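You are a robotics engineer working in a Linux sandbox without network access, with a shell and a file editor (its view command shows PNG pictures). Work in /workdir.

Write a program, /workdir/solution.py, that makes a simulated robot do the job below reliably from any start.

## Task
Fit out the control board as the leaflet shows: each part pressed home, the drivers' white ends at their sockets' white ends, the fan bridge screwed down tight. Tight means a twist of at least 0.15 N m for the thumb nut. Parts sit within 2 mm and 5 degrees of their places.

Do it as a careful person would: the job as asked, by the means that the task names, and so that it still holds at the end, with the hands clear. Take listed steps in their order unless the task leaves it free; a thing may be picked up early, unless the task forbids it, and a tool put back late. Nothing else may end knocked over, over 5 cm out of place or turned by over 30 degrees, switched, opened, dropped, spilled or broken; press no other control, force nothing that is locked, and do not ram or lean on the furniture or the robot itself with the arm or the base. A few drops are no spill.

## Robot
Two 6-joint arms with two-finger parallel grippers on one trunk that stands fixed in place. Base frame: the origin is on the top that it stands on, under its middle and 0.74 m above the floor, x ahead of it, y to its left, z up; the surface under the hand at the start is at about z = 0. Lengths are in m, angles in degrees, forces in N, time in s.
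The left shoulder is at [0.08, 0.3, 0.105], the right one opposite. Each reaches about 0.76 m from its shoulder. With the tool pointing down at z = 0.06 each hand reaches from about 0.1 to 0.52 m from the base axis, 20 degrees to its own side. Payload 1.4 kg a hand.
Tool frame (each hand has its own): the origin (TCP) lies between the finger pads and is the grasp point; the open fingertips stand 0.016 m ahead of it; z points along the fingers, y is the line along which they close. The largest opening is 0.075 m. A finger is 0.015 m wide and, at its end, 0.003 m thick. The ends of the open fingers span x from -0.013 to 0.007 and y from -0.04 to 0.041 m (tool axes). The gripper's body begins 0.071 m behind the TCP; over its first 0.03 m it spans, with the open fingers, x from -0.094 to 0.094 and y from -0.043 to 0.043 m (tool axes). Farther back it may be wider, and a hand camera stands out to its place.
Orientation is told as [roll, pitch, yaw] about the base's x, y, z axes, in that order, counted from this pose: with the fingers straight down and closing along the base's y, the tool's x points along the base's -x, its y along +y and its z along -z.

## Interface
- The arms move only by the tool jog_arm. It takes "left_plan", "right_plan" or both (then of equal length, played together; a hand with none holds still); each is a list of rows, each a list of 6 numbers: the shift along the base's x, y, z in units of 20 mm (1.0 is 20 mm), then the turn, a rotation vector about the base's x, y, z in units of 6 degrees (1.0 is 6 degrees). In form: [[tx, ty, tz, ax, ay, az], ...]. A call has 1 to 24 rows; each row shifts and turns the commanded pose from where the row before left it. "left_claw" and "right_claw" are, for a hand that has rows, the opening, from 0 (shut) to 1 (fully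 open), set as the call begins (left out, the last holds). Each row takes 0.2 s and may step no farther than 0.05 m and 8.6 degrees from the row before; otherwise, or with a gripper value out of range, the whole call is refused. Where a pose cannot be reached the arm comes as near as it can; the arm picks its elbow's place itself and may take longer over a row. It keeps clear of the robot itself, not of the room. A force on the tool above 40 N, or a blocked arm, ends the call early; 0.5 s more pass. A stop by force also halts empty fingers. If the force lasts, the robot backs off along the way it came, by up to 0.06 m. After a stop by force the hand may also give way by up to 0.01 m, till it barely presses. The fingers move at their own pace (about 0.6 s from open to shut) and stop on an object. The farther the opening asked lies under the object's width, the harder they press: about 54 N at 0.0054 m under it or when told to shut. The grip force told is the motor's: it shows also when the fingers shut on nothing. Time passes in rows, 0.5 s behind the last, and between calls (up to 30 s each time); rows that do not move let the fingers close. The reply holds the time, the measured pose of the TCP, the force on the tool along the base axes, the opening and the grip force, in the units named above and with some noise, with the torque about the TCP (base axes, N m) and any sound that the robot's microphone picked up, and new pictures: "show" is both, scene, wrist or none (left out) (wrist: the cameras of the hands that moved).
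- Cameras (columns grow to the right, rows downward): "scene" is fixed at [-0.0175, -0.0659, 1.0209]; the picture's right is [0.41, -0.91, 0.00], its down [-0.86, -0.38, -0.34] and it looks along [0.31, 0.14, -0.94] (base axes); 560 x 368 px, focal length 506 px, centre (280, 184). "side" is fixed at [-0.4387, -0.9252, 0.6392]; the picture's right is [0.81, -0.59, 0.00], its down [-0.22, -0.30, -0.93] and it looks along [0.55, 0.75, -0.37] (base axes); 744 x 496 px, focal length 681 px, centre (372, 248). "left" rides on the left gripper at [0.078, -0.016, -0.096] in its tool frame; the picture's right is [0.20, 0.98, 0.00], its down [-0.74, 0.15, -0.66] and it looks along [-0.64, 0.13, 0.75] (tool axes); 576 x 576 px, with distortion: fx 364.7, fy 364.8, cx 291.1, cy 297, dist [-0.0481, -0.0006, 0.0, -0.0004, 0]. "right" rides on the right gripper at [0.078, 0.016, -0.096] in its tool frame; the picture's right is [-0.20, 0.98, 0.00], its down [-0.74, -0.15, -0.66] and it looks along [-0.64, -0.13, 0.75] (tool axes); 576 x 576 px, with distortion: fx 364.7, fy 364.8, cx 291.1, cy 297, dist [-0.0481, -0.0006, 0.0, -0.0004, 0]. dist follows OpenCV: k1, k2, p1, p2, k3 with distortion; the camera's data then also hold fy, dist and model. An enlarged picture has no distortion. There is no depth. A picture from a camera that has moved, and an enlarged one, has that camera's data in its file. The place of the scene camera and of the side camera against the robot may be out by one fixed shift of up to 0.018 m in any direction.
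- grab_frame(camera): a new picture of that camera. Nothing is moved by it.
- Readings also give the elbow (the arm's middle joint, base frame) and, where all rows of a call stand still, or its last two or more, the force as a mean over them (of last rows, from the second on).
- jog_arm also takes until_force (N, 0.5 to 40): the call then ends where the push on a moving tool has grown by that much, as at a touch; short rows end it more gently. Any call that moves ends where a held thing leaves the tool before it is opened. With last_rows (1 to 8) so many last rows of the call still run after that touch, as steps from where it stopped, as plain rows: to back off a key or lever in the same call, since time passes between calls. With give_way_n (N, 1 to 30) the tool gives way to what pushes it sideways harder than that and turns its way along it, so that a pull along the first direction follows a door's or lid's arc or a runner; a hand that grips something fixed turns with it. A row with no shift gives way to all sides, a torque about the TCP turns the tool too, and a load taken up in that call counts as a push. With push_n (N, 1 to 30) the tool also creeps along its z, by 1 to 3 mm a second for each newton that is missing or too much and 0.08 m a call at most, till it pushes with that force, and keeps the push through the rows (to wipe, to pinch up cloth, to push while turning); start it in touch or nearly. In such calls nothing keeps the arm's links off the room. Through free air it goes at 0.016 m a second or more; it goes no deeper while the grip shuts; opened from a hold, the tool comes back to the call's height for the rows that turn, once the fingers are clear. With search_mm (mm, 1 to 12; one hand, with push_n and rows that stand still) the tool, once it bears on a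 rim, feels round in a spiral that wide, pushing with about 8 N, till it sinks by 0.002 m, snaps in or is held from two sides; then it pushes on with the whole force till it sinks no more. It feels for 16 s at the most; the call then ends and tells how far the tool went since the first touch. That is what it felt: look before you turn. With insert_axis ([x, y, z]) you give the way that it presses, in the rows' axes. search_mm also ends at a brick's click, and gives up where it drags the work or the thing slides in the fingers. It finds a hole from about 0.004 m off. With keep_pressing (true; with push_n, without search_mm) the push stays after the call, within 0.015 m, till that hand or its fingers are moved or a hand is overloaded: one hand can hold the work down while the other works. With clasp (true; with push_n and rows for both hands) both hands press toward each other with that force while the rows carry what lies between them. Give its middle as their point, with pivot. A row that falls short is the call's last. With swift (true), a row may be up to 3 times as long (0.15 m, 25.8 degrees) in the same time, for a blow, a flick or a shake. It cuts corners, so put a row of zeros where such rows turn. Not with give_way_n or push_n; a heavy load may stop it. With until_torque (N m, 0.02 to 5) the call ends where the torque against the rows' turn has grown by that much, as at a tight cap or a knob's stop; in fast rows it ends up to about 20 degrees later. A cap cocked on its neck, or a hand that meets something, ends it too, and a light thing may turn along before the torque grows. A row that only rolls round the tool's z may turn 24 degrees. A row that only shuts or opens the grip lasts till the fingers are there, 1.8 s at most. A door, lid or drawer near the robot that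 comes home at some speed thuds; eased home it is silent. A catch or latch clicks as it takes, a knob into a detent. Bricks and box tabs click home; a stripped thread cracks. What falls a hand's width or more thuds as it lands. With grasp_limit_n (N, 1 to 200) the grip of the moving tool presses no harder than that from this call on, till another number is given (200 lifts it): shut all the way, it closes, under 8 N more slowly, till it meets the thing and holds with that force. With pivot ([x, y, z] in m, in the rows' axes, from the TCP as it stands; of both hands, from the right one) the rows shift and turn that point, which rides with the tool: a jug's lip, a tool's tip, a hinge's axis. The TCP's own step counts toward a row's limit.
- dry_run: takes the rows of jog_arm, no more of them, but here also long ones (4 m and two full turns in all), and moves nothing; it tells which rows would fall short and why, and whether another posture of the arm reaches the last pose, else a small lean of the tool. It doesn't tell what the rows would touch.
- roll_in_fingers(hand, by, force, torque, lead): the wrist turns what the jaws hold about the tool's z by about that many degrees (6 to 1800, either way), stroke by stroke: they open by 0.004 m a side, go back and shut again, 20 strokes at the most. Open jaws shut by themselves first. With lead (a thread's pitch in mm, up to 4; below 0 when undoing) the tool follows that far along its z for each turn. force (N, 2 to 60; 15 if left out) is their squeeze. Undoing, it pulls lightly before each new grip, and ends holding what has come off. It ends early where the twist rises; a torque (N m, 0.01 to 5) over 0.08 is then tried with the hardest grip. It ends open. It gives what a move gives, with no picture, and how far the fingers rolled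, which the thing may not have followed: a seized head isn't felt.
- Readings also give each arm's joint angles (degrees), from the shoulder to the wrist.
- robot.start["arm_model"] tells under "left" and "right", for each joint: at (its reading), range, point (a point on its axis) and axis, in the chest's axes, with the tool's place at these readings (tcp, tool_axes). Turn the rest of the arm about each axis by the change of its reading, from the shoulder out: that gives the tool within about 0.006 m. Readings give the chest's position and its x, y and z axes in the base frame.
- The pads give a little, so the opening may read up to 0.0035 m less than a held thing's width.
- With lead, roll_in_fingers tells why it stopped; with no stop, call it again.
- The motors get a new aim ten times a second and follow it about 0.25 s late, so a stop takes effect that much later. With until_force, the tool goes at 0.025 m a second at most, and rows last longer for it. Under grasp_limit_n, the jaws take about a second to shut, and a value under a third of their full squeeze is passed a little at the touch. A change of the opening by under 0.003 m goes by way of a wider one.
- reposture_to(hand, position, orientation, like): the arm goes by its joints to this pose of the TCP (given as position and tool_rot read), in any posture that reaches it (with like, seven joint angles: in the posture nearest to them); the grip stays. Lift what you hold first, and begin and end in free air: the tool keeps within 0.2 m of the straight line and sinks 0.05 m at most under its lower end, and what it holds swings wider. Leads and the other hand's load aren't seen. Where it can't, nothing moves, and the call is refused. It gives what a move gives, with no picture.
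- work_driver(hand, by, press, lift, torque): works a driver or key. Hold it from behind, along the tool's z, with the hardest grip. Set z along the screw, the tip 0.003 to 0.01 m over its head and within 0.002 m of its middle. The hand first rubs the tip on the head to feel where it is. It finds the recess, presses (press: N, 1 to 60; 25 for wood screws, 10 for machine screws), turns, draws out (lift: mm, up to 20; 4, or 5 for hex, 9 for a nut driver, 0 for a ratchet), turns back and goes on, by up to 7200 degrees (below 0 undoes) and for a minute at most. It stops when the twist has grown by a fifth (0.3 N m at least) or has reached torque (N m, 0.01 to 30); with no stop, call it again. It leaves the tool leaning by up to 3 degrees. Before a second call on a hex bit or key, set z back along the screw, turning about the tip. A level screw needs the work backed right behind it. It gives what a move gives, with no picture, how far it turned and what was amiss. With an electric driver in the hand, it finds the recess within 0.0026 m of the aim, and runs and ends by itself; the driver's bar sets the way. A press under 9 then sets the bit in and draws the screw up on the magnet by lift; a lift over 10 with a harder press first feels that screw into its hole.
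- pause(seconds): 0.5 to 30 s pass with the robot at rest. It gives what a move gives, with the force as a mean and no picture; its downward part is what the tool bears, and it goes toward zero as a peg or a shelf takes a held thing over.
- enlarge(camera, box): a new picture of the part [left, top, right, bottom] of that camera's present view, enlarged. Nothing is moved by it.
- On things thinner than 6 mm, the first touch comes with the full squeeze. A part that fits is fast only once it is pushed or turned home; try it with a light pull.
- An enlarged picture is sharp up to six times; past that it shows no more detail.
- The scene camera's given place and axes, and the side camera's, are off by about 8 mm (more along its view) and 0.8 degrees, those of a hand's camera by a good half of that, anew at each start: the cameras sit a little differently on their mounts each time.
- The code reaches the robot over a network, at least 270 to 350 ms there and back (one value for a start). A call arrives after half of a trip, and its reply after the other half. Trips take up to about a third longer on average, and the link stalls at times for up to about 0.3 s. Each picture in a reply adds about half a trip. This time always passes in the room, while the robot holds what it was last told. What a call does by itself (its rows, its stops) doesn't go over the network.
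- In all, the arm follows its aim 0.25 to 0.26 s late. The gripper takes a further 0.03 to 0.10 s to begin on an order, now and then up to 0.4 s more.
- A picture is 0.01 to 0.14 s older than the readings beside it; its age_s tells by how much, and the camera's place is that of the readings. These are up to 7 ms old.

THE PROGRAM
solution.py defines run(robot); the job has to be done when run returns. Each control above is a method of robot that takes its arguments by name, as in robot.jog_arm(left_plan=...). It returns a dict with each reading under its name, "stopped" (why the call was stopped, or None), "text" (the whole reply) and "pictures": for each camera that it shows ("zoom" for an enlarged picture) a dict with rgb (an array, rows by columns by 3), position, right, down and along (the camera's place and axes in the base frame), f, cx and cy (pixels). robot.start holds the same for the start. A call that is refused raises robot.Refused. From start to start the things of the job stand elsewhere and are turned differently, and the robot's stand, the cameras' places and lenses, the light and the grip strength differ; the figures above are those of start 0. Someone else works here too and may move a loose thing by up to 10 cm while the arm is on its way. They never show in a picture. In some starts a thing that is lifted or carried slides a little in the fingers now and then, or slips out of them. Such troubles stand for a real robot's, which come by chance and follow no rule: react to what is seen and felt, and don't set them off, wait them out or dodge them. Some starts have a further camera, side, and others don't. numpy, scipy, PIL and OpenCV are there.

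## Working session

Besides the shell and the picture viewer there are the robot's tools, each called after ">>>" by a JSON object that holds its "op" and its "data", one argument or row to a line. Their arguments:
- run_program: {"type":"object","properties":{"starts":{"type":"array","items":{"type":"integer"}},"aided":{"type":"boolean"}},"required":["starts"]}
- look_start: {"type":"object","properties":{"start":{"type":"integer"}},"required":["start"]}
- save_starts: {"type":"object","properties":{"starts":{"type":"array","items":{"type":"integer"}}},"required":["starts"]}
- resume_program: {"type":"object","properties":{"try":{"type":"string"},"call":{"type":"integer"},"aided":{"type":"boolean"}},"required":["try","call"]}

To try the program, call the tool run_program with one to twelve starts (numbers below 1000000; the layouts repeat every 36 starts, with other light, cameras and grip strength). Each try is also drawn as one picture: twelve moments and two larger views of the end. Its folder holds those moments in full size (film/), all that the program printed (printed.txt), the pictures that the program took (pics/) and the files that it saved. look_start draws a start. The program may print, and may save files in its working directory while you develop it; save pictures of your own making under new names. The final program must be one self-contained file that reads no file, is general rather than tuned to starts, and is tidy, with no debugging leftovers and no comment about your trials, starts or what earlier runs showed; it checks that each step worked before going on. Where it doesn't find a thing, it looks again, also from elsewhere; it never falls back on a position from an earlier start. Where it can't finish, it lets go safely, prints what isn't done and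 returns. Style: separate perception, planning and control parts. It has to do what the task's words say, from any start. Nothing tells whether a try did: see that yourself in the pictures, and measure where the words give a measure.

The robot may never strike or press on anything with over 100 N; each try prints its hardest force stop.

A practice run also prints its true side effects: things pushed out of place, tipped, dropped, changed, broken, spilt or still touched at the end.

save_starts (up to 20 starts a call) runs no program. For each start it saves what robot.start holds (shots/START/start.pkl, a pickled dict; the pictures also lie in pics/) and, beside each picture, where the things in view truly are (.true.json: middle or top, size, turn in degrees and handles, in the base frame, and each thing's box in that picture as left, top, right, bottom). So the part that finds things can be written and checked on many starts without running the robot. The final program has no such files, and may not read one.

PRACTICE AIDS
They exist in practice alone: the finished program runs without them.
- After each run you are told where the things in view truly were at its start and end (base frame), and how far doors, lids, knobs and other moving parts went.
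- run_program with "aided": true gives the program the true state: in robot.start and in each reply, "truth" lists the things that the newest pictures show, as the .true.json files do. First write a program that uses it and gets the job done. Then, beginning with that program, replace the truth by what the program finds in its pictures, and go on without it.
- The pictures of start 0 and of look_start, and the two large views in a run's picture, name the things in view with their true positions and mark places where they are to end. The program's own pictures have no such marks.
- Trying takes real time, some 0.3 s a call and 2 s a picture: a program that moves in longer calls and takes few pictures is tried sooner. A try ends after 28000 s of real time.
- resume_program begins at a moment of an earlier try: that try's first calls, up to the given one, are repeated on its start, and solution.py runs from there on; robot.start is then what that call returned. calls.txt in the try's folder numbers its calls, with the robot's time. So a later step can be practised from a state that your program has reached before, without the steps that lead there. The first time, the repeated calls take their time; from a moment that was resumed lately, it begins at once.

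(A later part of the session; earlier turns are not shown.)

```bash
cd /workdir; sed -n '/> fit fan bridge/,$p' runs/014_start4/debug.txt | cut -c1-420
```

```text
 541 1081  > fit fan bridge fan bridge [382.6  -9.1  46.6]
 541 1081   > advance fan bridge@[458. 186.   7.] up[ 0. -0.  1.] [382.6  -9.1  46.6]
 544 1089    inspect #165 [ 0.7 -0.8  0.  -0.2  0.   0.2] sup 0.84
 544 1089    plan fan bridge@[459. 185.   7.] up[-0.  0.  1.]  -> Move(15.9 L w44+11 lean 0>0 [175. 105.] up[ 0. -0.  1.] org[ 0.  0. 18.])  
 544 1089    > pick fan bridge@[459. 185.   7.] up[-0.  0.  1.] Move(15.9 L w44+11 lean 0>0 [175. 105.] up[ 0. -0.  1.] org[ 0.  0. 18.])
 546 1095      refit #166 [ 1.   0.4  0.   0.1 -0.2  0.1] sup 0.90
 551 1104      lower 18.24 -> None z 17.2 F[-5.7  3.4  0.5] gap 55.1 
 551 1104     reach_round fan bridge@[459. 185.   7.] up[-0.  0.  1.] Move(15.9 L w44+11 lean 0>0 [175. 105.] up[ 0. -0.  1.] org[ 0.  0. 18.]) -> left err [ 0.1  0.2 -1.   0.3 -0.1 -0.1] 
 554 1108     measure_load #167 [-1.8  0.2  0.1 -0.   0.   0.2] sup 0.86
 554 1108    pick -> left F[-2.6  1.7 -0.3] gap 42.8 
 554 1108    > set_down left [175. 105.   0.]
 556 1114     measure_load #168 [-0.1 -0.  -0.3  0.2  0.1 -0.1] sup 0.82
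 559 1121     lower 14.83 -> None z 17.3 F[-1.5  3.6  5.7] gap 42.8 
 561 1124   advance -> False  
 561 1124   > advance fan bridge@[175. 104.   7.] up[-0.  0.  1.] [382.6  -9.1  46.6]
 563 1126    inspect #169 [ 0.2  0.8  1.1 -0.   0.   0.2] sup 0.86
 563 1126    plan fan bridge@[175. 105.   7.] up[-0. -0.  1.]  -> Move(4.1 R w44+11 lean 0>0 final up[0. 0. 1.] org[ 0.  0. 17.])  
 563 1126    > pick fan bridge@[175. 105.   7.] up[-0. -0.  1.] Move(4.1 R w44+11 lean 0>0 final up[0. 0. 1.] org[ 0.  0. 17.])
 567 1139      refit #170 [-1.8  1.4  0.8  0.2 -0.1 -0.1] sup 0.89
 572 1148      lower 15.90 -> None z 16.0 F[-0.2  1.6  2.6] gap 55.1 
 572 1148     reach_round fan bridge@[175. 105.   7.] up[-0. -0.  1.] Move(4.1 R w44+11 lean 0>0 final up[0. 0. 1.] org[ 0.  0. 17.]) -> right err [ 0.5  0.8 -1.1  0.5  0.1 -0.1] 
 575 1152     measure_load #171 [ 0.2 -0.4  0.2  0.1 -0.   0.4] sup 0.82
 575 1152    pick -> right F[-1.2 -1.2 -1.6] gap 42.8 
 575 1152    > insert right [382.6  -9.1  46.6]
 575 1152    SETBACK in insert right [382.6  -9.1  46.6] : the right arm can't reach there
 575 1152   PRINT fan bridge: the right arm can't reach there; trying again
 575 1152   > recover 
 577 1157    > set_down right
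 580 1166     measure_load #172 [-0.1  0.1 -0.1  0.  -0.  -0. ] sup 0.84
 586 1176     lower 14.49 -> None z 16.7 F[-1.3 -1.7  3.3] gap 42.8 
 588 1179   > advance fan bridge@[176. 106.   7.] up[-0.  0.  1.] [382.6  -9.1  46.6]
 591 1188    inspect #173 [-0.  -0.9  2.  -0.1 -0.   0.1] sup 0.90
 591 1188    plan fan bridge@[176. 105.   7.] up[-0. -0.  1.]  -> Move(4.2 R w44+11 lean 0>0 final up[0. 0. 1.] org[ 0.  0. 17.])  
 591 1188    > pick fan bridge@[176. 105.   7.] up[-0. -0.  1.] Move(4.2 R w44+11 lean 0>0 final up[0. 0. 1.] org[ 0.  0. 17.])
 595 1200      refit #174 [ 0.6  0.4  1.   0.2 -0.1 -0.3] sup 0.88
 602 1212      lower 15.97 -> None z 16.2 F[0.1 3.  1.5] gap 55.1 
 602 1212     reach_round fan bridge@[176. 105.   7.] up[-0. -0.  1.] Move(4.2 R w44+11 lean 0>0 final up[0. 0. 1.] org[ 0.  0. 17.]) -> right err [-0.2 -0.8 -0.9  0.8  0.6  0.3] 
 605 1216     measure_load #175 [-1.6  0.9  0.5 -0.1  0.   0. ] sup 0.84
 605 1216    pick -> right F[-0.7  1.  -0.9] gap 42.8 
 605 1216    > insert right [382.6  -9.1  46.6]
 607 1223      measure_load #176 [-0.3 -0.   0.2  0.1  0.1 -0. ] sup 0.84
 607 1223      board #177 [-0.3  1.3  0.2] sup 0.78
 614 1234      measure_load #178 [-0.   0.   0.1  0.  -0.   0. ] sup 0.84
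 614 1234      board #179 [ 0.9 -1.6 -0.3] sup 0.74
 620 1243      measure_load #180 [-0.  -0.   0.1  0.   0.   0. ] sup 0.85
 620 1243      board #181 [-0.2  0.3  0.2] sup 0.78
 626 1252      measure_load #182 [-0.  0.  0. -0.  0.  0.] sup 0.84
 626 1252      board #183 [-0.2  0.2 -0.2] sup 0.79
 632 1260      measure_load #184 [ 0.   0.   0.  -0.1  0.  -0. ] sup 0.84
 632 1260      board #185 [ 0.5  0.3 -0.1] sup 0.77
 638 1269      measure_load #186 [-0.  0. -0.  0.  0.  0.] sup 0.84
 638 1269      board #187 [-0.1 -0.6  0.2] sup 0.78
 644 1278      measure_load #188 [-0. -0.  0. -0.  0.  0.] sup 0.85
 644 1278      board #189 [ 0.   0.  -0.1] sup 0.78
 650 1289     SETBACK in line_up right [382.6  -9.1  46.6] : the fan bridge could not be lined up
 650 1289   PRINT fan bridge: the fan bridge could not be lined up; trying again
 650 1289   > recover 
 652 1294    > set_down right
 654 1299     measure_load #190 [ 0.1  0.  -0.3 -0.1 -0.   0. ] sup 0.85
 659 1307     lower 14.91 -> None z 16.8 F[ 1.7 -0.1  4.8] gap 42.8 
 661 1311   > advance fan bridge@[177. 104.   7.] up[ 0. -0.  1.] [382.6  -9.1  46.6]
 664 1319    inspect #191 [ 0.1 -0.8  1.7 -0.1 -0.1  0.1] sup 0.90
 664 1319    plan fan bridge@[177. 103.   7.] up[ 0. -0.  1.]  -> Move(4.1 R w44+11 lean 0>0 final up[0. 0. 1.] org[ 0.  0. 17.])  
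 664 1319    > pick fan bridge@[177. 103.   7.] up[ 0. -0.  1.] Move(4.1 R w44+11 lean 0>0 final up[0. 0. 1.] org[ 0.  0. 17.])
 667 1328      refit #192 [-0.8  0.9  0.7  0.4  0.2 -0. ] sup 0.90
 673 1339      lower 16.06 -> None z 16.1 F[0.5 0.8 2. ] gap 54.7 
 673 1339     reach_round fan bridge@[177. 103.   7.] up[ 0. -0.  1.] Move(4.1 R w44+11 lean 0>0 final up[0. 0. 1.] org[ 0.  0. 17.]) -> right err [-0.1 -1.1 -1.2 -0.4  0.8 -0.4] 
 676 1343     measure_load #193 [-0.9 -1.1  0.  -0.   0.   0.2] sup 0.83
 676 1343    pick -> right F[-0.7 -0.8 -1.2] gap 42.8 
 676 1343    > insert right [382.6  -9.1  46.6]
 676 1343    SETBACK in insert right [382.6  -9.1  46.6] : the right arm can't reach there
 676 1343   PRINT fan bridge: the right arm can't reach there; trying again
 676 1343   > recover 
 678 1348    > set_down right
 680 1350     measure_load #194 [-0.  -0.   0.   0.1 -0.   0. ] sup 0.83
 685 1358     lower 14.59 -> None z 16.4 F[-1.3 -2.8  2.9] gap 42.8 
 687 1362   > advance fan bridge@[175. 103.   7.] up[-0. -0.  1.] [382.6  -9.1  46.6]
 690 1370    inspect #195 [-0.2 -0.7  1.8 -0.1 -0.   0.1] sup 0.90
 690 1370    plan fan bridge@[175. 103.   7.] up[ 0. -0.  1.]  -> Move(4.2 R w44+11 lean 0>0 final up[0. 0. 1.] org[ 0.  0. 17.])  
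 690 1370    > pick fan bridge@[175. 103.   7.] up[ 0. -0.  1.] Move(4.2 R w44+11 lean 0>0 final up[0. 0. 1.] org[ 0.  0. 17.])
 693 1379      refit #196 [-0.5  0.7  1.   0.4  0.1 -0.1] sup 0.89
 698 1388      lower 16.02 -> None z 16.4 F[0.7 2.7 1. ] gap 55.1 
 698 1388     reach_round fan bridge@[175. 103.   7.] up[ 0. -0.  1.] Move(4.2 R w44+11 lean 0>0 final up[0. 0. 1.] org[ 0.  0. 17.]) -> right err [-0.7 -1.  -0.8 -0.4  0.1 -0. ] 
 701 1392     measure_load #197 [-0.2 -1.4  0.6 -0.   0.   0.1] sup 0.83
 701 1392    pick -> right F[-0.7 -4.3 -2.3] gap 42.8 
 701 1392    > insert right [382.6  -9.1  46.6]
 701 1392    SETBACK in insert right [382.6  -9.1  46.6] : the right arm can't reach there
 701 1392   PRINT fan bridge: the right arm can't reach there; trying again
 701 1392   > recover 
 703 1397    > set_down right
 705 1399     measure_load #198 [ 0.  0.  0. -0.  0.  0.] sup 0.83
 710 1407     lower 15.06 -> None z 17.2 F[0.4 0.7 4.3] gap 42.8 
 712 1411   > advance fan bridge@[177. 105.   7.] up[ 0. -0.  1.] [382.6  -9.1  46.6]
 715 1419    inspect #199 [ 0.5 -0.3  1.8  0.   0.   0.3] sup 0.90
 715 1419    plan fan bridge@[177. 105.   7.] up[ 0. -0.  1.]  -> Move(4.2 R w44+11 lean 0>0 final up[0. 0. 1.] org[ 0.  0. 17.])  
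 715 1419    > pick fan bridge@[177. 105.   7.] up[ 0. -0.  1.] Move(4.2 R w44+11 lean 0>0 final up[0. 0. 1.] org[ 0.  0. 17.])
 718 1428      refit #200 [-1.6  0.6  0.9  0.3  0.1 -0.1] sup 0.90
 723 1437      lower 16.10 -> None z 16.3 F[-2.2 -4.  -0.3] gap 54.7 
 723 1437     reach_round fan bridge@[177. 105.   7.] up[ 0. -0.  1.] Move(4.2 R w44+11 lean 0>0 final up[0. 0. 1.] org[ 0.  0. 17.]) -> right err [-0.8 -1.3 -1.  -0.7  0.2 -0.1] 
 726 1440     measure_load #201 [-1.7 -1.   0.2 -0.  -0.   0.3] sup 0.84
 726 1440    pick -> right F[-2.4 -3.6 -1.4] gap 42.8 
 726 1440    > insert right [382.6  -9.1  46.6]
 728 1447      measure_load #202 [-0.1 -0.1  0.3  0.2  0.1  0. ] sup 0.84
 728 1447      board #203 [0.  1.  0.3] sup 0.80
 735 1458      measure_load #204 [-0.   0.  -0.  -0.1 -0.1 -0. ] sup 0.85
 735 1458      board #205 [ 0.6 -0.8 -0.3] sup 0.77
 741 1467      measure_load #206 [ 0.  0.  0. -0. -0.  0.] sup 0.85
 741 1467      board #207 [-0.1 -0.   0.2] sup 0.78
 747 1476      measure_load #208 [ 0.  -0.  -0.1  0.   0.   0. ] sup 0.84
 747 1476      board #209 [ 0.5 -0.1  0. ] sup 0.77
 753 1485      measure_load #210 [ 0.  -0.  -0.   0.1 -0.   0. ] sup 0.84
 753 1485      board #211 [-0.3  0.3  0.2] sup 0.77
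 753 1485     line_up right [382.6  -9.1  46.6] -> None part-seat [ 0.6  0.1 15.5  0.5  0.1 -0.1] F[-5.  -4.6 -3.1] gap 42.8 
 754 1487     lower 70.66 -> None part-seat [-0.2 -0.5  6.1 -0.6  1.1 -0.2] F[-4.6 -4.3 -3. ] gap 42.8 
 755 1487     measure_load #212 [-0.   0.   0.  -0.1 -0.  -0. ] sup 0.85
 755 1487     board #213 [-0.4 -0.4 -0.1] sup 0.80
 757 1492     push 4 [383.29  -9.13  46.76] -> False part-seat [ 0.4 -0.   0.1  0.1  0.3 -0.3] F[-3.8 -2.2  0.1] gap 42.8 
 757 1492     slip_on False part-seat [ 0.4 -0.   0.1  0.1  0.3 -0.3] F[-3.8 -2.2  0.1] gap 42.8
 758 1493    insert -> False  
 761 1497     board #214 [0.3 1.  0.3] sup 0.83
 761 1497     seat #215 sup 0.87
 761 1497    check_seat right fan bridge@[383.  -9.  54.] up[0. 0. 1.] [382.6  -9.1  46.6] -> [ 0.06 -0.5  -0.17  0.39  0.56 -0.28]  
 761 1497   advance -> True  
 761 1497  fit -> True  
 761 1497  > fit left nut thumb nut [381.9  66.9  50.6]
 761 1497   > advance thumb nut@[ 169. -179.   11.] up[0. 0. 1.] [381.9  66.9  50.6]
 763 1503    inspect #216 [ 0.3  0.6  0.3  0.1  0.9 -1.5] sup 0.67
 763 1503    plan thumb nut@[ 170. -178.   11.] up[-0.  0.  1.]  -> Move(0.2 L w23+11 lean 0>0 final up[0. 0. 1.] org[ 0.  0. 25.])  
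 763 1503    > pick thumb nut@[ 170. -178.   11.] up[-0.  0.  1.] Move(0.2 L w23+11 lean 0>0 final up[0. 0. 1.] org[ 0.  0. 25.])
 767 1517      refit #217 [ 0.9 -1.1  0.4 -0.5  0.6 -0.1] sup 0.64
 773 1528      lower 25.09 -> None z 24.7 F[-1.2 11.4 -1.6] gap 33.5 
 773 1528     reach_round thumb nut@[ 170. -178.   11.] up[-0.  0.  1.] Move(0.2 L w23+11 lean 0>0 final up[0. 0. 1.] org[ 0.  0. 25.]) -> left err [ 0.8 -0.1 -0.4  0.4 -0.1 -0.4] 
 776 1532     measure_load #218 [ 1.3  0.3 -0.2  0.4  0.8 -0.2] sup 0.62
 776 1532    pick -> left F[-1.5 -0.5 -0.3] gap 20.9 
 776 1532    > insert left [381.9  66.9  50.6]
 779 1541      measure_load #219 [ 0.   0.  -0.1 -0.1 -0.   0.2] sup 0.65
 779 1541      board #220 [-1.  -0.8 -0.1] sup 0.68
 786 1553      measure_load #221 [ 0.1  0.  -0.1 -0.1  0.1  0.4] sup 0.64
 786 1553      board #222 [0.1 0.7 0. ] sup 0.68
 790 1558      measure_load #223 [-0.1  0.   0.   0.  -0.1  0. ] sup 0.64
 790 1558      board #224 [ 0.4 -0.3 -0.4] sup 0.69
 792 1561      measure_load #225 [-0.  -0.   0.   0.1 -0.  -0.3] sup 0.64
 792 1561      board #226 [-0.5  0.3  0. ] sup 0.69
 794 1563      measure_load #227 [ 0.2  0.1 -0.2 -0.2  0.1  0.1] sup 0.65
 794 1563      board #228 [ 0.2 -0.3  0.4] sup 0.67
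 794 1563     line_up left [381.9  66.9  50.6] -> None part-seat [-0.2 -0.  12.1  0.1 -0.2 -0.7] F[-3.4  2.7 -2.2] gap 20.9 
 798 1569     lower 78.26 -> None part-seat [-0.1 -0.1  5.5  0.6  0.5 -0.7] F[-1.2  1.9  3. ] gap 20.9 
 799 1569     measure_load #229 [-0.  -0.1 -0.   0.3 -0.1  0.1] sup 0.66
 799 1569     board #230 [ 0.1  0.1 -0.5] sup 0.67
 799 1569     slip_on False part-seat [-0.3 -0.1  5.9  0.6  0.5 -0.7] F[-1.2  1.9  3. ] gap 20.9
 800 1571    insert -> False  
 800 1571    nut held [   0.6    0.    24.2   -0.9 -179.2   -0.2] q [37.39 39.77 60.25 79.47 92.06  5.28] part-seat [-0.2 -0.   6.3  0.5  0.5 -0.7] F[ 1.5 -0.9  1. ] gap 20.9
 801 1600    [roll_in_fingers] fingers rolled: 103.0 | strokes: 5 | stopped: the arm has no room for the strokes
 801 1600    rolled; tool-seat [-2.2 -0.4 22.7] z [-0.  0. -1.] q [  43.83   23.12   87.86   68.76   91.78 -117.87] F[ 1.4 -3.5 -0.2] gap 21.6 {'stopped': 'the arm has no room for the strokes', 'clock': 1599.6, 'fingers rolled': 103.0, 'strokes': 5}
 802 1600     board #231 [1.3 0.4 0.5] sup 0.64
 802 1600     seat #232 sup 0.66
 802 1600    check_seat left thumb nut@[ 171. -179.   11.] up[0. 0. 1.] [381.9  66.9  50.6] -> [ 0.32  0.21  6.02  0.32 -0.06  0.12]  
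 803 1624    [roll_in_fingers] fingers rolled: 3.0 | strokes: 3 | stopped: the arm has no room for the strokes
 803 1624    rolled; tool-seat [-4.9 -2.2 16.1] z [ 0.    0.02 -1.  ] q [  44.48   23.69   88.6    67.89   92.69 -117.49] F[ 2.8 -1.2  1. ] gap 21.2 {'stopped': 'the arm has no room for the strokes', 'clock': 1624.0, 'fingers rolled': 3.0, 'strokes': 3}
 804 1624     board #233 [-0.4 -1.   0.1] sup 0.66
 804 1624     seat #234 sup 0.68
 804 1624    check_seat left thumb nut@[382.  67.  68.] up[-0.  0.  1.] [381.9  66.9  50.6] -> [ 0.33  0.26  5.94  0.04 -0.12  0.21]  
 805 1649    [roll_in_fingers] fingers rolled: 3.0 | strokes: 3 | stopped: the arm has no room for the strokes
 805 1649    rolled; tool-seat [-5.4 -1.7 16.1] z [ 0.01  0.03 -1.  ] q [  44.97   24.12   87.97   68.79   93.5  -117.55] F[ 2.5 -0.9 -0.2] gap 21.2 {'stopped': 'the arm has no room for the strokes', 'clock': 1649.4, 'fingers rolled': 3.0, 'strokes': 3}
 806 1649     board #235 [-0.4  0.2 -0.2] sup 0.61
 806 1649     seat #236 sup 0.68
 806 1649    check_seat left thumb nut@[382.  67.  68.] up[-0.  0.  1.] [381.9  66.9  50.6] -> [ 0.34  0.13  5.9   0.15 -0.11 -0.09]  
 807 1676    [roll_in_fingers] fingers rolled: 3.0 | strokes: 3 | stopped: the arm has no room for the strokes
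 807 1676    rolled; tool-seat [-4.8 -1.1 16.4] z [ 0.01  0.04 -1.  ] q [  44.93   23.76   88.53   68.23   93.77 -117.6 ] F[ 3.  -1.6  0.3] gap 21.2 {'stopped': 'the arm has no room for the strokes', 'clock': 1675.8, 'fingers rolled': 3.0, 'strokes': 3}
 808 1676     board #237 [0.8 0.7 0. ] sup 0.62
 808 1676     seat #238 sup 0.68
 808 1676    check_seat left thumb nut@[382.  67.  68.] up[-0.  0.  1.] [381.9  66.9  50.6] -> [ 0.31  0.1   5.96  0.51 -0.01 -0.1 ]  
 809 1701    [roll_in_fingers] fingers rolled: 3.0 | strokes: 3 | stopped: the arm has no room for the strokes
 809 1701    rolled; tool-seat [-3.7 -1.8 16.7] z [ 0.03  0.05 -1.  ] q [  45.22   23.98   88.36   68.08   94.84 -117.37] F[ 1.7 -0.4  0.4] gap 21.6 {'stopped': 'the arm has no room for the strokes', 'clock': 1700.8, 'fingers rolled': 3.0, 'strokes': 3}
 810 1701     board #239 [-0.6 -0.4  0.2] sup 0.61
 810 1701     seat #240 sup 0.67
 810 1701    check_seat left thumb nut@[382.  67.  68.] up[-0.  0.  1.] [381.9  66.9  50.6] -> [ 0.31  0.03  5.97  0.65  0.11 -0.58]  
 811 1726    [roll_in_fingers] fingers rolled: 3.0 | strokes: 3 | stopped: the arm has no room for the strokes
 811 1726    rolled; tool-seat [-3.2 -1.5 16.6] z [ 0.04  0.06 -1.  ] q [  45.6    24.     88.47   68.07   95.69 -117.45] F[ 1.7 -0.8  0.7] gap 21.6 {'stopped': 'the arm has no room for the strokes', 'clock': 1725.8, 'fingers rolled': 3.0, 'strokes': 3}
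 812 1726     board #241 [ 0.3 -0.1 -0.1] sup 0.63
 812 1726     seat #242 sup 0.68
 812 1726    check_seat left thumb nut@[382.  67.  68.] up[-0. -0.  1.] [381.9  66.9  50.6] -> [ 0.03 -0.28  5.64  0.1   0.23  0.37]  
 813 1752    [roll_in_fingers] fingers rolled: 3.0 | strokes: 3 | stopped: the arm has no room for the strokes
 813 1752    rolled; tool-seat [-2.1 -0.5 16.6] z [ 0.05  0.06 -1.  ] q [  45.53   23.71   89.     67.41   96.26 -117.52] F[ 1.1 -1.3  0.7] gap 21.6 {'stopped': 'the arm has no room for the strokes', 'clock': 1752.2, 'fingers rolled': 3.0, 'strokes': 3}
 814 1752     board #243 [ 0.6  0.9 -0.3] sup 0.60
 814 1752     seat #244 sup 0.66
 814 1752    check_seat left thumb nut@[382.  67.  67.] up[-0. -0.  1.] [381.9  66.9  50.6] -> [-0.02 -0.29  5.6   0.17  0.57 -0.1 ]  
 817 1756     board #245 [-1.7 -0.6  1.9] sup 0.60
 817 1756     seat #246 sup 0.69
 817 1756    check_seat left thumb nut@[382.  67.  67.] up[-0. -0.  1.] [381.9  66.9  50.6] -> [ 0.44 -0.02  6.04  0.58 -0.12 -0.26]  
 817 1756   advance -> True  
 817 1756  fit -> True  
 817 1756  > fit right nut thumb nut [383.3 -85.1  50.6]
 817 1756   > advance thumb nut@[ 456. -327.   11.] up[ 0. -0.  1.] [383.3 -85.1  50.6]
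 818 1766      [jog_arm] stopped in row 11 (left hand): the force on the tool passed its limit at 40 N (the readings are from after the stop); the commanded pose is now the measured one
 818 1766     SETBACK in jog ([  44.7    25.13   81.07   75.44   94.09 -116.59] [  44.69   24.98   75.59   81.08   94.09 -116.26] [  42.01   24.27   74.33   82.95   93.44 -113.04]) None : the left arm stopped early: stopped in row 11 (left hand): the force on the tool passed its limit at 40 N (the readings are from after the stop); the commanded pose is now the measured one
 820 1774      [jog_arm] stopped in row 5 (left hand): the force on the tool passed its limit at 45 N (the readings are from after the stop); the commanded pose is now the measured one
 820 1774     SETBACK in jog ([ 32.93  24.09  81.29  69.74  68.29 -89.12] [ 31.27  19.37  85.61  67.97  70.11 -86.69] [ 28.8   12.44  89.37  67.16  72.76 -83.06]) None : the left arm stopped early: stopped in row 5 (left hand): the force on the tool passed its limit at 45 N (the readings are from after the stop); the commanded pose is now the measured one
 822 1782      [jog_arm] stopped in row 7 (left hand): the force on the tool passed its limit at 46 N (the readings are from after the stop); the commanded pose is now the measured one
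 822 1782     SETBACK in jog ([ 31.29  17.81  93.1   56.39  66.87 -81.09] [ 29.27  17.31  93.    57.38  67.66 -78.52] [ 26.17  16.53  92.83  58.89  68.86 -74.57]) None : the left arm stopped early: stopped in row 7 (left hand): the force on the tool passed its limit at 46 N (the readings are from after the stop); the commanded pose is now the measured one
 824 1788      [jog_arm] stopped in row 5 (left hand): the force on the tool passed its limit at 49 N (the readings are from after the stop); the commanded pose is now the measured one
 824 1788     SETBACK in jog ([ 26.57  16.78  93.97  53.97  56.9  -66.04] [ 25.04  11.99  97.19  54.22  59.33 -64.37] [ 22.61   4.62 100.12  54.84  63.1  -61.73]) None : the left arm stopped early: stopped in row 5 (left hand): the force on the tool passed its limit at 49 N (the readings are from after the stop); the commanded pose is now the measured one
 827 1794    inspect #247 [ 1.6  3.5 -1.3  0.8  1.2 -0. ] sup 0.57
 827 1794    plan thumb nut@[ 458. -324.   11.] up[-0.  0.  1.]  -> Move(0.2 R w23+11 lean 1>0 final up[0. 0. 1.] org[ 0.  0. 25.])  
 827 1794    > pick thumb nut@[ 458. -324.   11.] up[-0.  0.  1.] Move(0.2 R w23+11 lean 1>0 final up[0. 0. 1.] org[ 0.  0. 25.])
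 831 1807      refit #248 [-1.9 -4.7  0.1 -0.7 -0.9 -1.3] sup 0.60
 835 1815      lower 25.07 -> None z 25.2 F[-5.3  1.4  1.6] gap 33.8 
 835 1815     reach_round thumb nut@[ 458. -324.   11.] up[-0.  0.  1.] Move(0.2 R w23+11 lean 1>0 final up[0. 0. 1.] org[ 0.  0. 25.]) -> right err [-0.5  0.5  0.2 -0.  -0.2 -0.6] 
 838 1818     measure_load #249 [ 1.   0.9 -0.9 -0.2  1.1  0.7] sup 0.67
 838 1818    pick -> right F[ 6.2 -0.8  1.4] gap 21.2 
 838 1818    > insert right [383.3 -85.1  50.6]
 840 1822      measure_load #250 [ 0.1  0.  -0.2 -0.1 -0.1  0.3] sup 0.71
 840 1822      board #251 [ 0.6 -0.7 -0.1] sup 0.67
 846 1832      measure_load #252 [ 0.1 -0.  -0.1  0.1  0.   0.5] sup 0.70
 846 1832      board #253 [-0.2  0.3 -0.2] sup 0.66
 850 1837      measure_load #254 [ 0.3  0.  -0.1  0.   0.7  0.6] sup 0.69
 850 1837      board #255 [-0.1  0.1  0.2] sup 0.66
 850 1837     line_up right [383.3 -85.1  50.6] -> None part-seat [-0.  -0.1 10.9  0.7 -0.9 -0.1] F[4.8 3.1 1.2] gap 21.2 
 853 1842     lower 78.40 -> None part-seat [ 0.1  0.1  5.9  0.5 -0.3 -0.1] F[-4.4 -2.5  1.8] gap 21.2 
 854 1842     measure_load #256 [ 0.4 -0.  -0.1  0.1  1.2  0.1] sup 0.72
 854 1842     board #257 [-0.  -0.1 -0.3] sup 0.66
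 854 1842     slip_on False part-seat [-0.4 -0.2  6.4 -0.   0.6 -0.1] F[-4.4 -2.5  1.8] gap 21.2
 855 1844    insert -> False  
 855 1844    nut held [   1.2    0.3   24.3    0.2 -177.     0.1] q [33.67 35.19 68.12 76.15 92.47 -2.94] part-seat [-0.2  0.1  6.4  0.1  0.6 -0.1] F[3.1 2.2 1.9] gap 21.2
 856 1873    [roll_in_fingers] fingers rolled: 103.0 | strokes: 5 | stopped: the arm has no room for the strokes
 856 1873    rolled; tool-seat [-1.5 -5.5 25.5] z [ 0.04  0.02 -1.  ] q [ 27.76  18.44  94.91  66.09  92.43 114.02] F[1.5 0.2 0.2] gap 22.0 {'stopped': 'the arm has no room for the strokes', 'clock': 1872.7, 'stops so far': '4, the hardest at 49 N', 'fingers rolled': 103.0, 'strokes': 5}
 857 1873     board #258 [-0.3  0.6  0.2] sup 0.69
 857 1873     seat #259 sup 0.60
 857 1873    check_seat right thumb nut@[ 456. -328.   11.] up[ 0. -0.  1.] [383.3 -85.1  50.6] -> [ 0.05  0.07  5.53 -0.04  0.23  0.02]  
 858 1897    [roll_in_fingers] fingers rolled: 3.0 | strokes: 3 | stopped: the arm has no room for the strokes
 858 1897    rolled; tool-seat [-1.4 -8.  17.7] z [ 0.05  0.01 -1.  ] q [ 27.84  18.47  96.56  64.38  93.11 114.08] F[4.1 0.6 0.5] gap 20.9 {'stopped': 'the arm has no room for the strokes', 'clock': 1896.6, 'stops so far': '4, the hardest at 49 N', 'fingers rolled': 3.0, 'strokes': 3}
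 859 1897     board #260 [ 0.6 -0.4  0.2] sup 0.82
 859 1897     seat #261 sup 0.58
 859 1897    check_seat right thumb nut@[383. -85.  67.] up[ 0. -0.  1.] [383.3 -85.1  50.6] -> [ 0.01 -0.1   5.49 -0.41  0.34  0.18]  
 860 1924    [roll_in_fingers] fingers rolled: 3.0 | strokes: 3 | stopped: the arm has no room for the strokes
 860 1924    rolled; tool-seat [ -3.  -10.6  12.3] z [ 0.05  0.01 -1.  ] q [ 27.48  17.9   98.56  62.63  93.14 114.  ] F[3.8 0.9 0.9] gap 43.6 {'stopped': 'the arm has no room for the strokes', 'clock': 1924.0, 'stops so far': '4, the hardest at 49 N', 'fingers rolled': 3.0, 'strokes': 3}
 861 1924     board #262 [-0.2  0.1 -0.1] sup 0.87
 861 1924     seat #263 sup 0.55
 861 1924    check_seat right thumb nut@[383. -85.  67.] up[ 0. -0.  1.] [383.3 -85.1  50.6] -> [-0.03 -0.06  5.41 -0.36  0.42  0.11]  
 862 1952    [roll_in_fingers] fingers rolled: 3.0 | strokes: 3 | stopped: the arm has no room for the strokes
 862 1952    rolled; tool-seat [ -3.1 -12.8   4.5] z [ 0.05  0.   -1.  ] q [ 27.44  18.13 100.06  61.02  93.63 114.05] F[3.8 1.8 1.5] gap 43.2 {'stopped': 'the arm has no room for the strokes', 'clock': 1951.5, 'stops so far': '4, the hardest at 49 N', 'fingers rolled': 3.0, 'strokes': 3}
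 863 1952     board #264 [-0.4  0.2  0.5] sup 0.24
 863 1952     board #265 [-4.7  0.3 -0.4] sup 0.40
 863 1952    SETBACK in check_seat right thumb nut@[383. -85.  67.] up[ 0. -0.  1.] [383.3 -85.1  50.6] : the board can't be made out
 864 1953    [reposture_to] stopped (right hand): the held thing left the tool; the commanded pose is now the measured one
 866 1956     board #266 [-0.3 -0.1  0. ] sup 0.90
 866 1956     seat #267 sup 0.63
 866 1956    check_seat right thumb nut@[383. -85.  67.] up[ 0. -0.  1.] [383.3 -85.1  50.6] -> [ 0.23 -0.16  5.28 -0.72 -0.05  0.01]  
 866 1956   advance -> True  
 866 1956  fit -> True  
 866 1956  > recover 
 868 1962  PRINT The board is fitted out.
 868 1962  END wall 3472 cpu 189
```

```bash
cd /workdir && sed -n '/> fit fan bridge/,/> fit left nut/p' runs/014_start1/debug.txt | grep -v "measure_load\|  board #\|lower\|refit" | cut -c1-220 | head -50; echo; sed -n '/> fit fan bridge/,$p' runs/014_start2/debug.txt | grep -v "measure_load\|  board #\|lower\|refit\|seat\|roll" | cut -c1-220 | head -60
```

```text
  72  171  > fit fan bridge fan bridge [381.3 -12.2  46.6]
  72  171   > advance fan bridge@[418. 226.   7.] up[-0.  0.  1.] [381.3 -12.2  46.6]
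  75  179    inspect #20 [ 0.5  2.8  0.1  0.  -0.2  0.4] sup 0.89
  75  179    plan fan bridge@[419. 229.   7.] up[-0.  0.  1.]  -> Move(4.4 L w44+11 lean 0>0 final up[0. 0. 1.] org[ 0.  0. 17.])  
  75  179    > pick fan bridge@[419. 229.   7.] up[-0.  0.  1.] Move(4.4 L w44+11 lean 0>0 final up[0. 0. 1.] org[ 0.  0. 17.])
  77  184     SETBACK in reach_round fan bridge@[419. 229.   7.] up[-0.  0.  1.] Move(4.4 L w44+11 lean 0>0 final up[0. 0. 1.] org[ 0.  0. 17.]) : the fan bridge is no longer where it was
  77  184   PRINT fan bridge: the fan bridge is no longer where it was; trying again
  77  184   > recover 
  79  188   > advance fan bridge@[419. 229.   7.] up[ 0. -0.  1.] [381.3 -12.2  46.6]
  81  191    inspect #22 [-13.8  -6.  -11.    3.2  -3.2 -10.3] sup 0.14
  81  191   SETBACK in advance fan bridge@[419. 229.   7.] up[ 0. -0.  1.] [381.3 -12.2  46.6] : the fan bridge is not where it was
  81  191   PRINT fan bridge: the fan bridge is not where it was; trying again
  81  191   > recover 
  82  193   > survey [418.85 228.53   7.29] (fan bridge)
  84  196    chart #23 [446. 231. 313.]
  84  196   survey -> None missing [] fixtures ['board', 'stand', 'pad'] 
  84  196   > advance fan bridge@[390. 215.   7.] up[-0.  0.  1.] [381.3 -12.2  46.6]
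  86  199    inspect #24 [-0.3  0.3  1.  -0.  -0.1  0.2] sup 0.85
  86  199    plan fan bridge@[390. 215.   7.] up[-0. -0.  1.]  -> Move(4.4 L w44+11 lean 0>0 final up[0. 0. 1.] org[ 0.  0. 17.])  
  86  199    > pick fan bridge@[390. 215.   7.] up[-0. -0.  1.] Move(4.4 L w44+11 lean 0>0 final up[0. 0. 1.] org[ 0.  0. 17.])
  94  219     reach_round fan bridge@[390. 215.   7.] up[-0. -0.  1.] Move(4.4 L w44+11 lean 0>0 final up[0. 0. 1.] org[ 0.  0. 17.]) -> left err [ 0.3 -0.2 -0.8 -0.  -0.1 -0.1] 
  97  222    pick -> left F[-1.9  0.9 -0.8] gap 42.9 
  97  222    > insert left [381.3 -12.2  46.6]
  97  222    SETBACK in insert left [381.3 -12.2  46.6] : the left arm can't reach there
  97  222   PRINT fan bridge: the left arm can't reach there; trying again
  97  222   > recover 
  99  227    > set_down left
 108  241   > advance fan bridge@[389. 217.   7.] up[ 0. -0.  1.] [381.3 -12.2  46.6]
 110  243    inspect #28 [-0.1  0.1 -0.   0.1 -0.7  0.1] sup 0.88
 110  243    plan fan bridge@[389. 217.   7.] up[0. 0. 1.]  -> Move(4.5 L w44+11 lean -1>0 final up[0. 0. 1.] org[ 0.  0. 17.])  
 110  243    > pick fan bridge@[389. 217.   7.] up[0. 0. 1.] Move(4.5 L w44+11 lean -1>0 final up[0. 0. 1.] org[ 0.  0. 17.])
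 118  256     reach_round fan bridge@[389. 217.   7.] up[0. 0. 1.] Move(4.5 L w44+11 lean -1>0 final up[0. 0. 1.] org[ 0.  0. 17.]) -> left err [-0.6  0.5 -0.   0.1  0.1 -0.3] 
 121  260    pick -> left F[ 0.1  0.2 -0.6] gap 42.9 
 121  260    > insert left [381.3 -12.2  46.6]
 121  260    SETBACK in insert left [381.3 -12.2  46.6] : the left arm can't reach there
 121  260   PRINT fan bridge: the left arm can't reach there; trying again
 121  260   > recover 
 123  265    > set_down left
 132  279   > advance fan bridge@[388. 218.   7.] up[0. 0. 1.] [381.3 -12.2  46.6]
 134  281    inspect #32 [ 0.1 -0.1  0.1 -0.  -0.5  0.1] sup 0.88
 134  281    plan fan bridge@[388. 218.   7.] up[0. 0. 1.]  -> Move(4.4 L w44+11 lean -1>0 final up[0. 0. 1.] org[ 0.  0. 17.])  
 134  281    > pick fan bridge@[388. 218.   7.] up[0. 0. 1.] Move(4.4 L w44+11 lean -1>0 final up[0. 0. 1.] org[ 0.  0. 17.])
 141  293     reach_round fan bridge@[388. 218.   7.] up[0. 0. 1.] Move(4.4 L w44+11 lean -1>0 final up[0. 0. 1.] org[ 0.  0. 17.]) -> left err [-0.2  0.3  0.2  0.  -0.3 -0. ] 
 144  297    pick -> left F[-1.7 -0.1 -1.5] gap 42.9 
 144  297    > insert left [381.3 -12.2  46.6]
 144  297    SETBACK in insert left [381.3 -12.2  46.6] : the left arm can't reach there
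 144  297   PRINT fan bridge: the left arm can't reach there; trying again
 144  297   > recover 
 146  302    > set_down left
 155  316   > advance fan bridge@[386. 219.   8.] up[0. 0. 1.] [381.3 -12.2  46.6]

  71  184  > fit fan bridge fan bridge [394.9   3.2  46.6]
  71  184   > advance fan bridge@[417. 268.   7.] up[ 0. -0.  1.] [394.9   3.2  46.6]
  74  193    inspect #19 [ 0.  -1.6  0.4  0.1 -0.5  0.1] sup 0.83
  74  193    plan fan bridge@[417. 266.   8.] up[ 0. -0.  1.]  -> Move(4.3 L w44+11 lean -1>0 final up[0. 0. 1.] org[ 0.  0. 17.])  
  74  193    > pick fan bridge@[417. 266.   8.] up[ 0. -0.  1.] Move(4.3 L w44+11 lean -1>0 final up[0. 0. 1.] org[ 0.  0. 17.])
  82  210     reach_round fan bridge@[417. 266.   8.] up[ 0. -0.  1.] Move(4.3 L w44+11 lean -1>0 final up[0. 0. 1.] org[ 0.  0. 17.]) -> left err [ 0.1  0.  -1.1  0.1 -0.2  0.1] 
  85  214    pick -> left F[2.5 0.  0.1] gap 42.9 
  85  214    > insert left [394.9   3.2  46.6]
  85  214    SETBACK in insert left [394.9   3.2  46.6] : the left arm can't reach there
  85  214   PRINT fan bridge: the left arm can't reach there; trying again
  85  214   > recover 
  87  219    > set_down left
  97  235   > advance fan bridge@[416. 266.   8.] up[ 0. -0.  1.] [394.9   3.2  46.6]
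  99  237    inspect #23 [-0.8  1.2 -0.5  0.1  0.1  0.5] sup 0.89
  99  237    plan fan bridge@[416. 268.   8.] up[ 0. -0.  1.]  -> Move(4.2 L w44+11 lean -1>0 final up[0. 0. 1.] org[ 0.  0. 17.])  
  99  237    > pick fan bridge@[416. 268.   8.] up[ 0. -0.  1.] Move(4.2 L w44+11 lean -1>0 final up[0. 0. 1.] org[ 0.  0. 17.])
 106  250     reach_round fan bridge@[416. 268.   8.] up[ 0. -0.  1.] Move(4.2 L w44+11 lean -1>0 final up[0. 0. 1.] org[ 0.  0. 17.]) -> left err [-1.3  0.1 -1.8 -0.1  0.1 -0. ] 
 109  254    pick -> left F[ 2.   0.3 -0.1] gap 43.0 
 109  254    > insert left [394.9   3.2  46.6]
 109  254    SETBACK in insert left [394.9   3.2  46.6] : the left arm can't reach there
 109  254   PRINT fan bridge: the left arm can't reach there; trying again
 109  254   > recover 
 111  259    > set_down left
 120  273   > advance fan bridge@[413. 267.   7.] up[ 0. -0.  1.] [394.9   3.2  46.6]
 122  276    inspect #27 [ 0.6  0.5 -0.3  0.2 -0.5  0. ] sup 0.90
 122  276    plan fan bridge@[413. 268.   8.] up[ 0. -0.  1.]  -> Move(4.2 L w44+11 lean -1>0 final up[0. 0. 1.] org[ 0.  0. 17.])  
 122  276    > pick fan bridge@[413. 268.   8.] up[ 0. -0.  1.] Move(4.2 L w44+11 lean -1>0 final up[0. 0. 1.] org[ 0.  0. 17.])
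 130  290     reach_round fan bridge@[413. 268.   8.] up[ 0. -0.  1.] Move(4.2 L w44+11 lean -1>0 final up[0. 0. 1.] org[ 0.  0. 17.]) -> left err [-1.2  0.1 -1.7 -0.   0.   0.1] 
 133  294    pick -> left F[1.5 0.  1. ] gap 42.9 
 133  294    > insert left [394.9   3.2  46.6]
 133  294    SETBACK in insert left [394.9   3.2  46.6] : the left arm can't reach there
 133  294   PRINT fan bridge: the left arm can't reach there; trying again
 133  294   > recover 
 135  299    > set_down left
 144  315   > advance fan bridge@[411. 267.   7.] up[ 0. -0.  1.] [394.9   3.2  46.6]
 146  317    inspect #31 [ 1.4  0.1 -0.1  0.2 -0.4  0.1] sup 0.89
 146  317    plan fan bridge@[413. 267.   8.] up[ 0. -0.  1.]  -> Move(4.2 L w44+11 lean -1>0 final up[0. 0. 1.] org[ 0.  0. 17.])  
 146  317    > pick fan bridge@[413. 267.   8.] up[ 0. -0.  1.] Move(4.2 L w44+11 lean -1>0 final up[0. 0. 1.] org[ 0.  0. 17.])
 153  330     reach_round fan bridge@[413. 267.   8.] up[ 0. -0.  1.] Move(4.2 L w44+11 lean -1>0 final up[0. 0. 1.] org[ 0.  0. 17.]) -> left err [-0.9  0.6 -1.3 -0.  -0.   0. ] 
 156  334    pick -> left F[0.2 0.5 0.1] gap 42.9 
 156  334    > insert left [394.9   3.2  46.6]
 156  334    SETBACK in insert left [394.9   3.2  46.6] : the left arm can't reach there
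 156  334   PRINT fan bridge: the left arm can't reach there; trying again
 156  334   > recover 
 158  339    > set_down left
 166  352   > advance fan bridge@[410. 266.   7.] up[-0. -0.  1.] [394.9   3.2  46.6]
 168  354    inspect #35 [-1.7  0.2 -0.1  0.3 -0.2 -0.1] sup 0.90
 168  354    plan fan bridge@[409. 267.   8.] up[ 0. -0.  1.]  -> Move(4.2 L w44+11 lean -1>0 final up[0. 0. 1.] org[ 0.  0. 17.])  
 168  354    > pick fan bridge@[409. 267.   8.] up[ 0. -0.  1.] Move(4.2 L w44+11 lean -1>0 final up[0. 0. 1.] org[ 0.  0. 17.])
 177  370     reach_round fan bridge@[409. 267.   8.] up[ 0. -0.  1.] Move(4.2 L w44+11 lean -1>0 final up[0. 0. 1.] org[ 0.  0. 17.]) -> left err [-1.7  0.3 -1.3 -0.5 -0.1 -0.4] 
 180  374    pick -> left F[ 0.4  1.1 -0.1] gap 43.0 
 180  374    > insert left [394.9   3.2  46.6]
 180  374    SETBACK in insert left [394.9   3.2  46.6] : the fan bridge sits badly in the fingers
 180  374   PRINT fan bridge: the fan bridge sits badly in the fingers; trying again
 180  374   > recover 
 182  379    > set_down left
 191  394   > advance fan bridge@[408. 267.   7.] up[ 0. -0.  1.] [394.9   3.2  46.6]
 193  396    inspect #39 [ 0.3  0.4 -0.3  0.1 -0.2  0.1] sup 0.89
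 193  396    plan fan bridge@[408. 267.   8.] up[ 0. -0.  1.]  -> Move(4.2 L w44+11 lean -1>0 final up[0. 0. 1.] org[ 0.  0. 17.])  
 193  396    > pick fan bridge@[408. 267.   8.] up[ 0. -0.  1.] Move(4.2 L w44+11 lean -1>0 final up[0. 0. 1.] org[ 0.  0. 17.])
```

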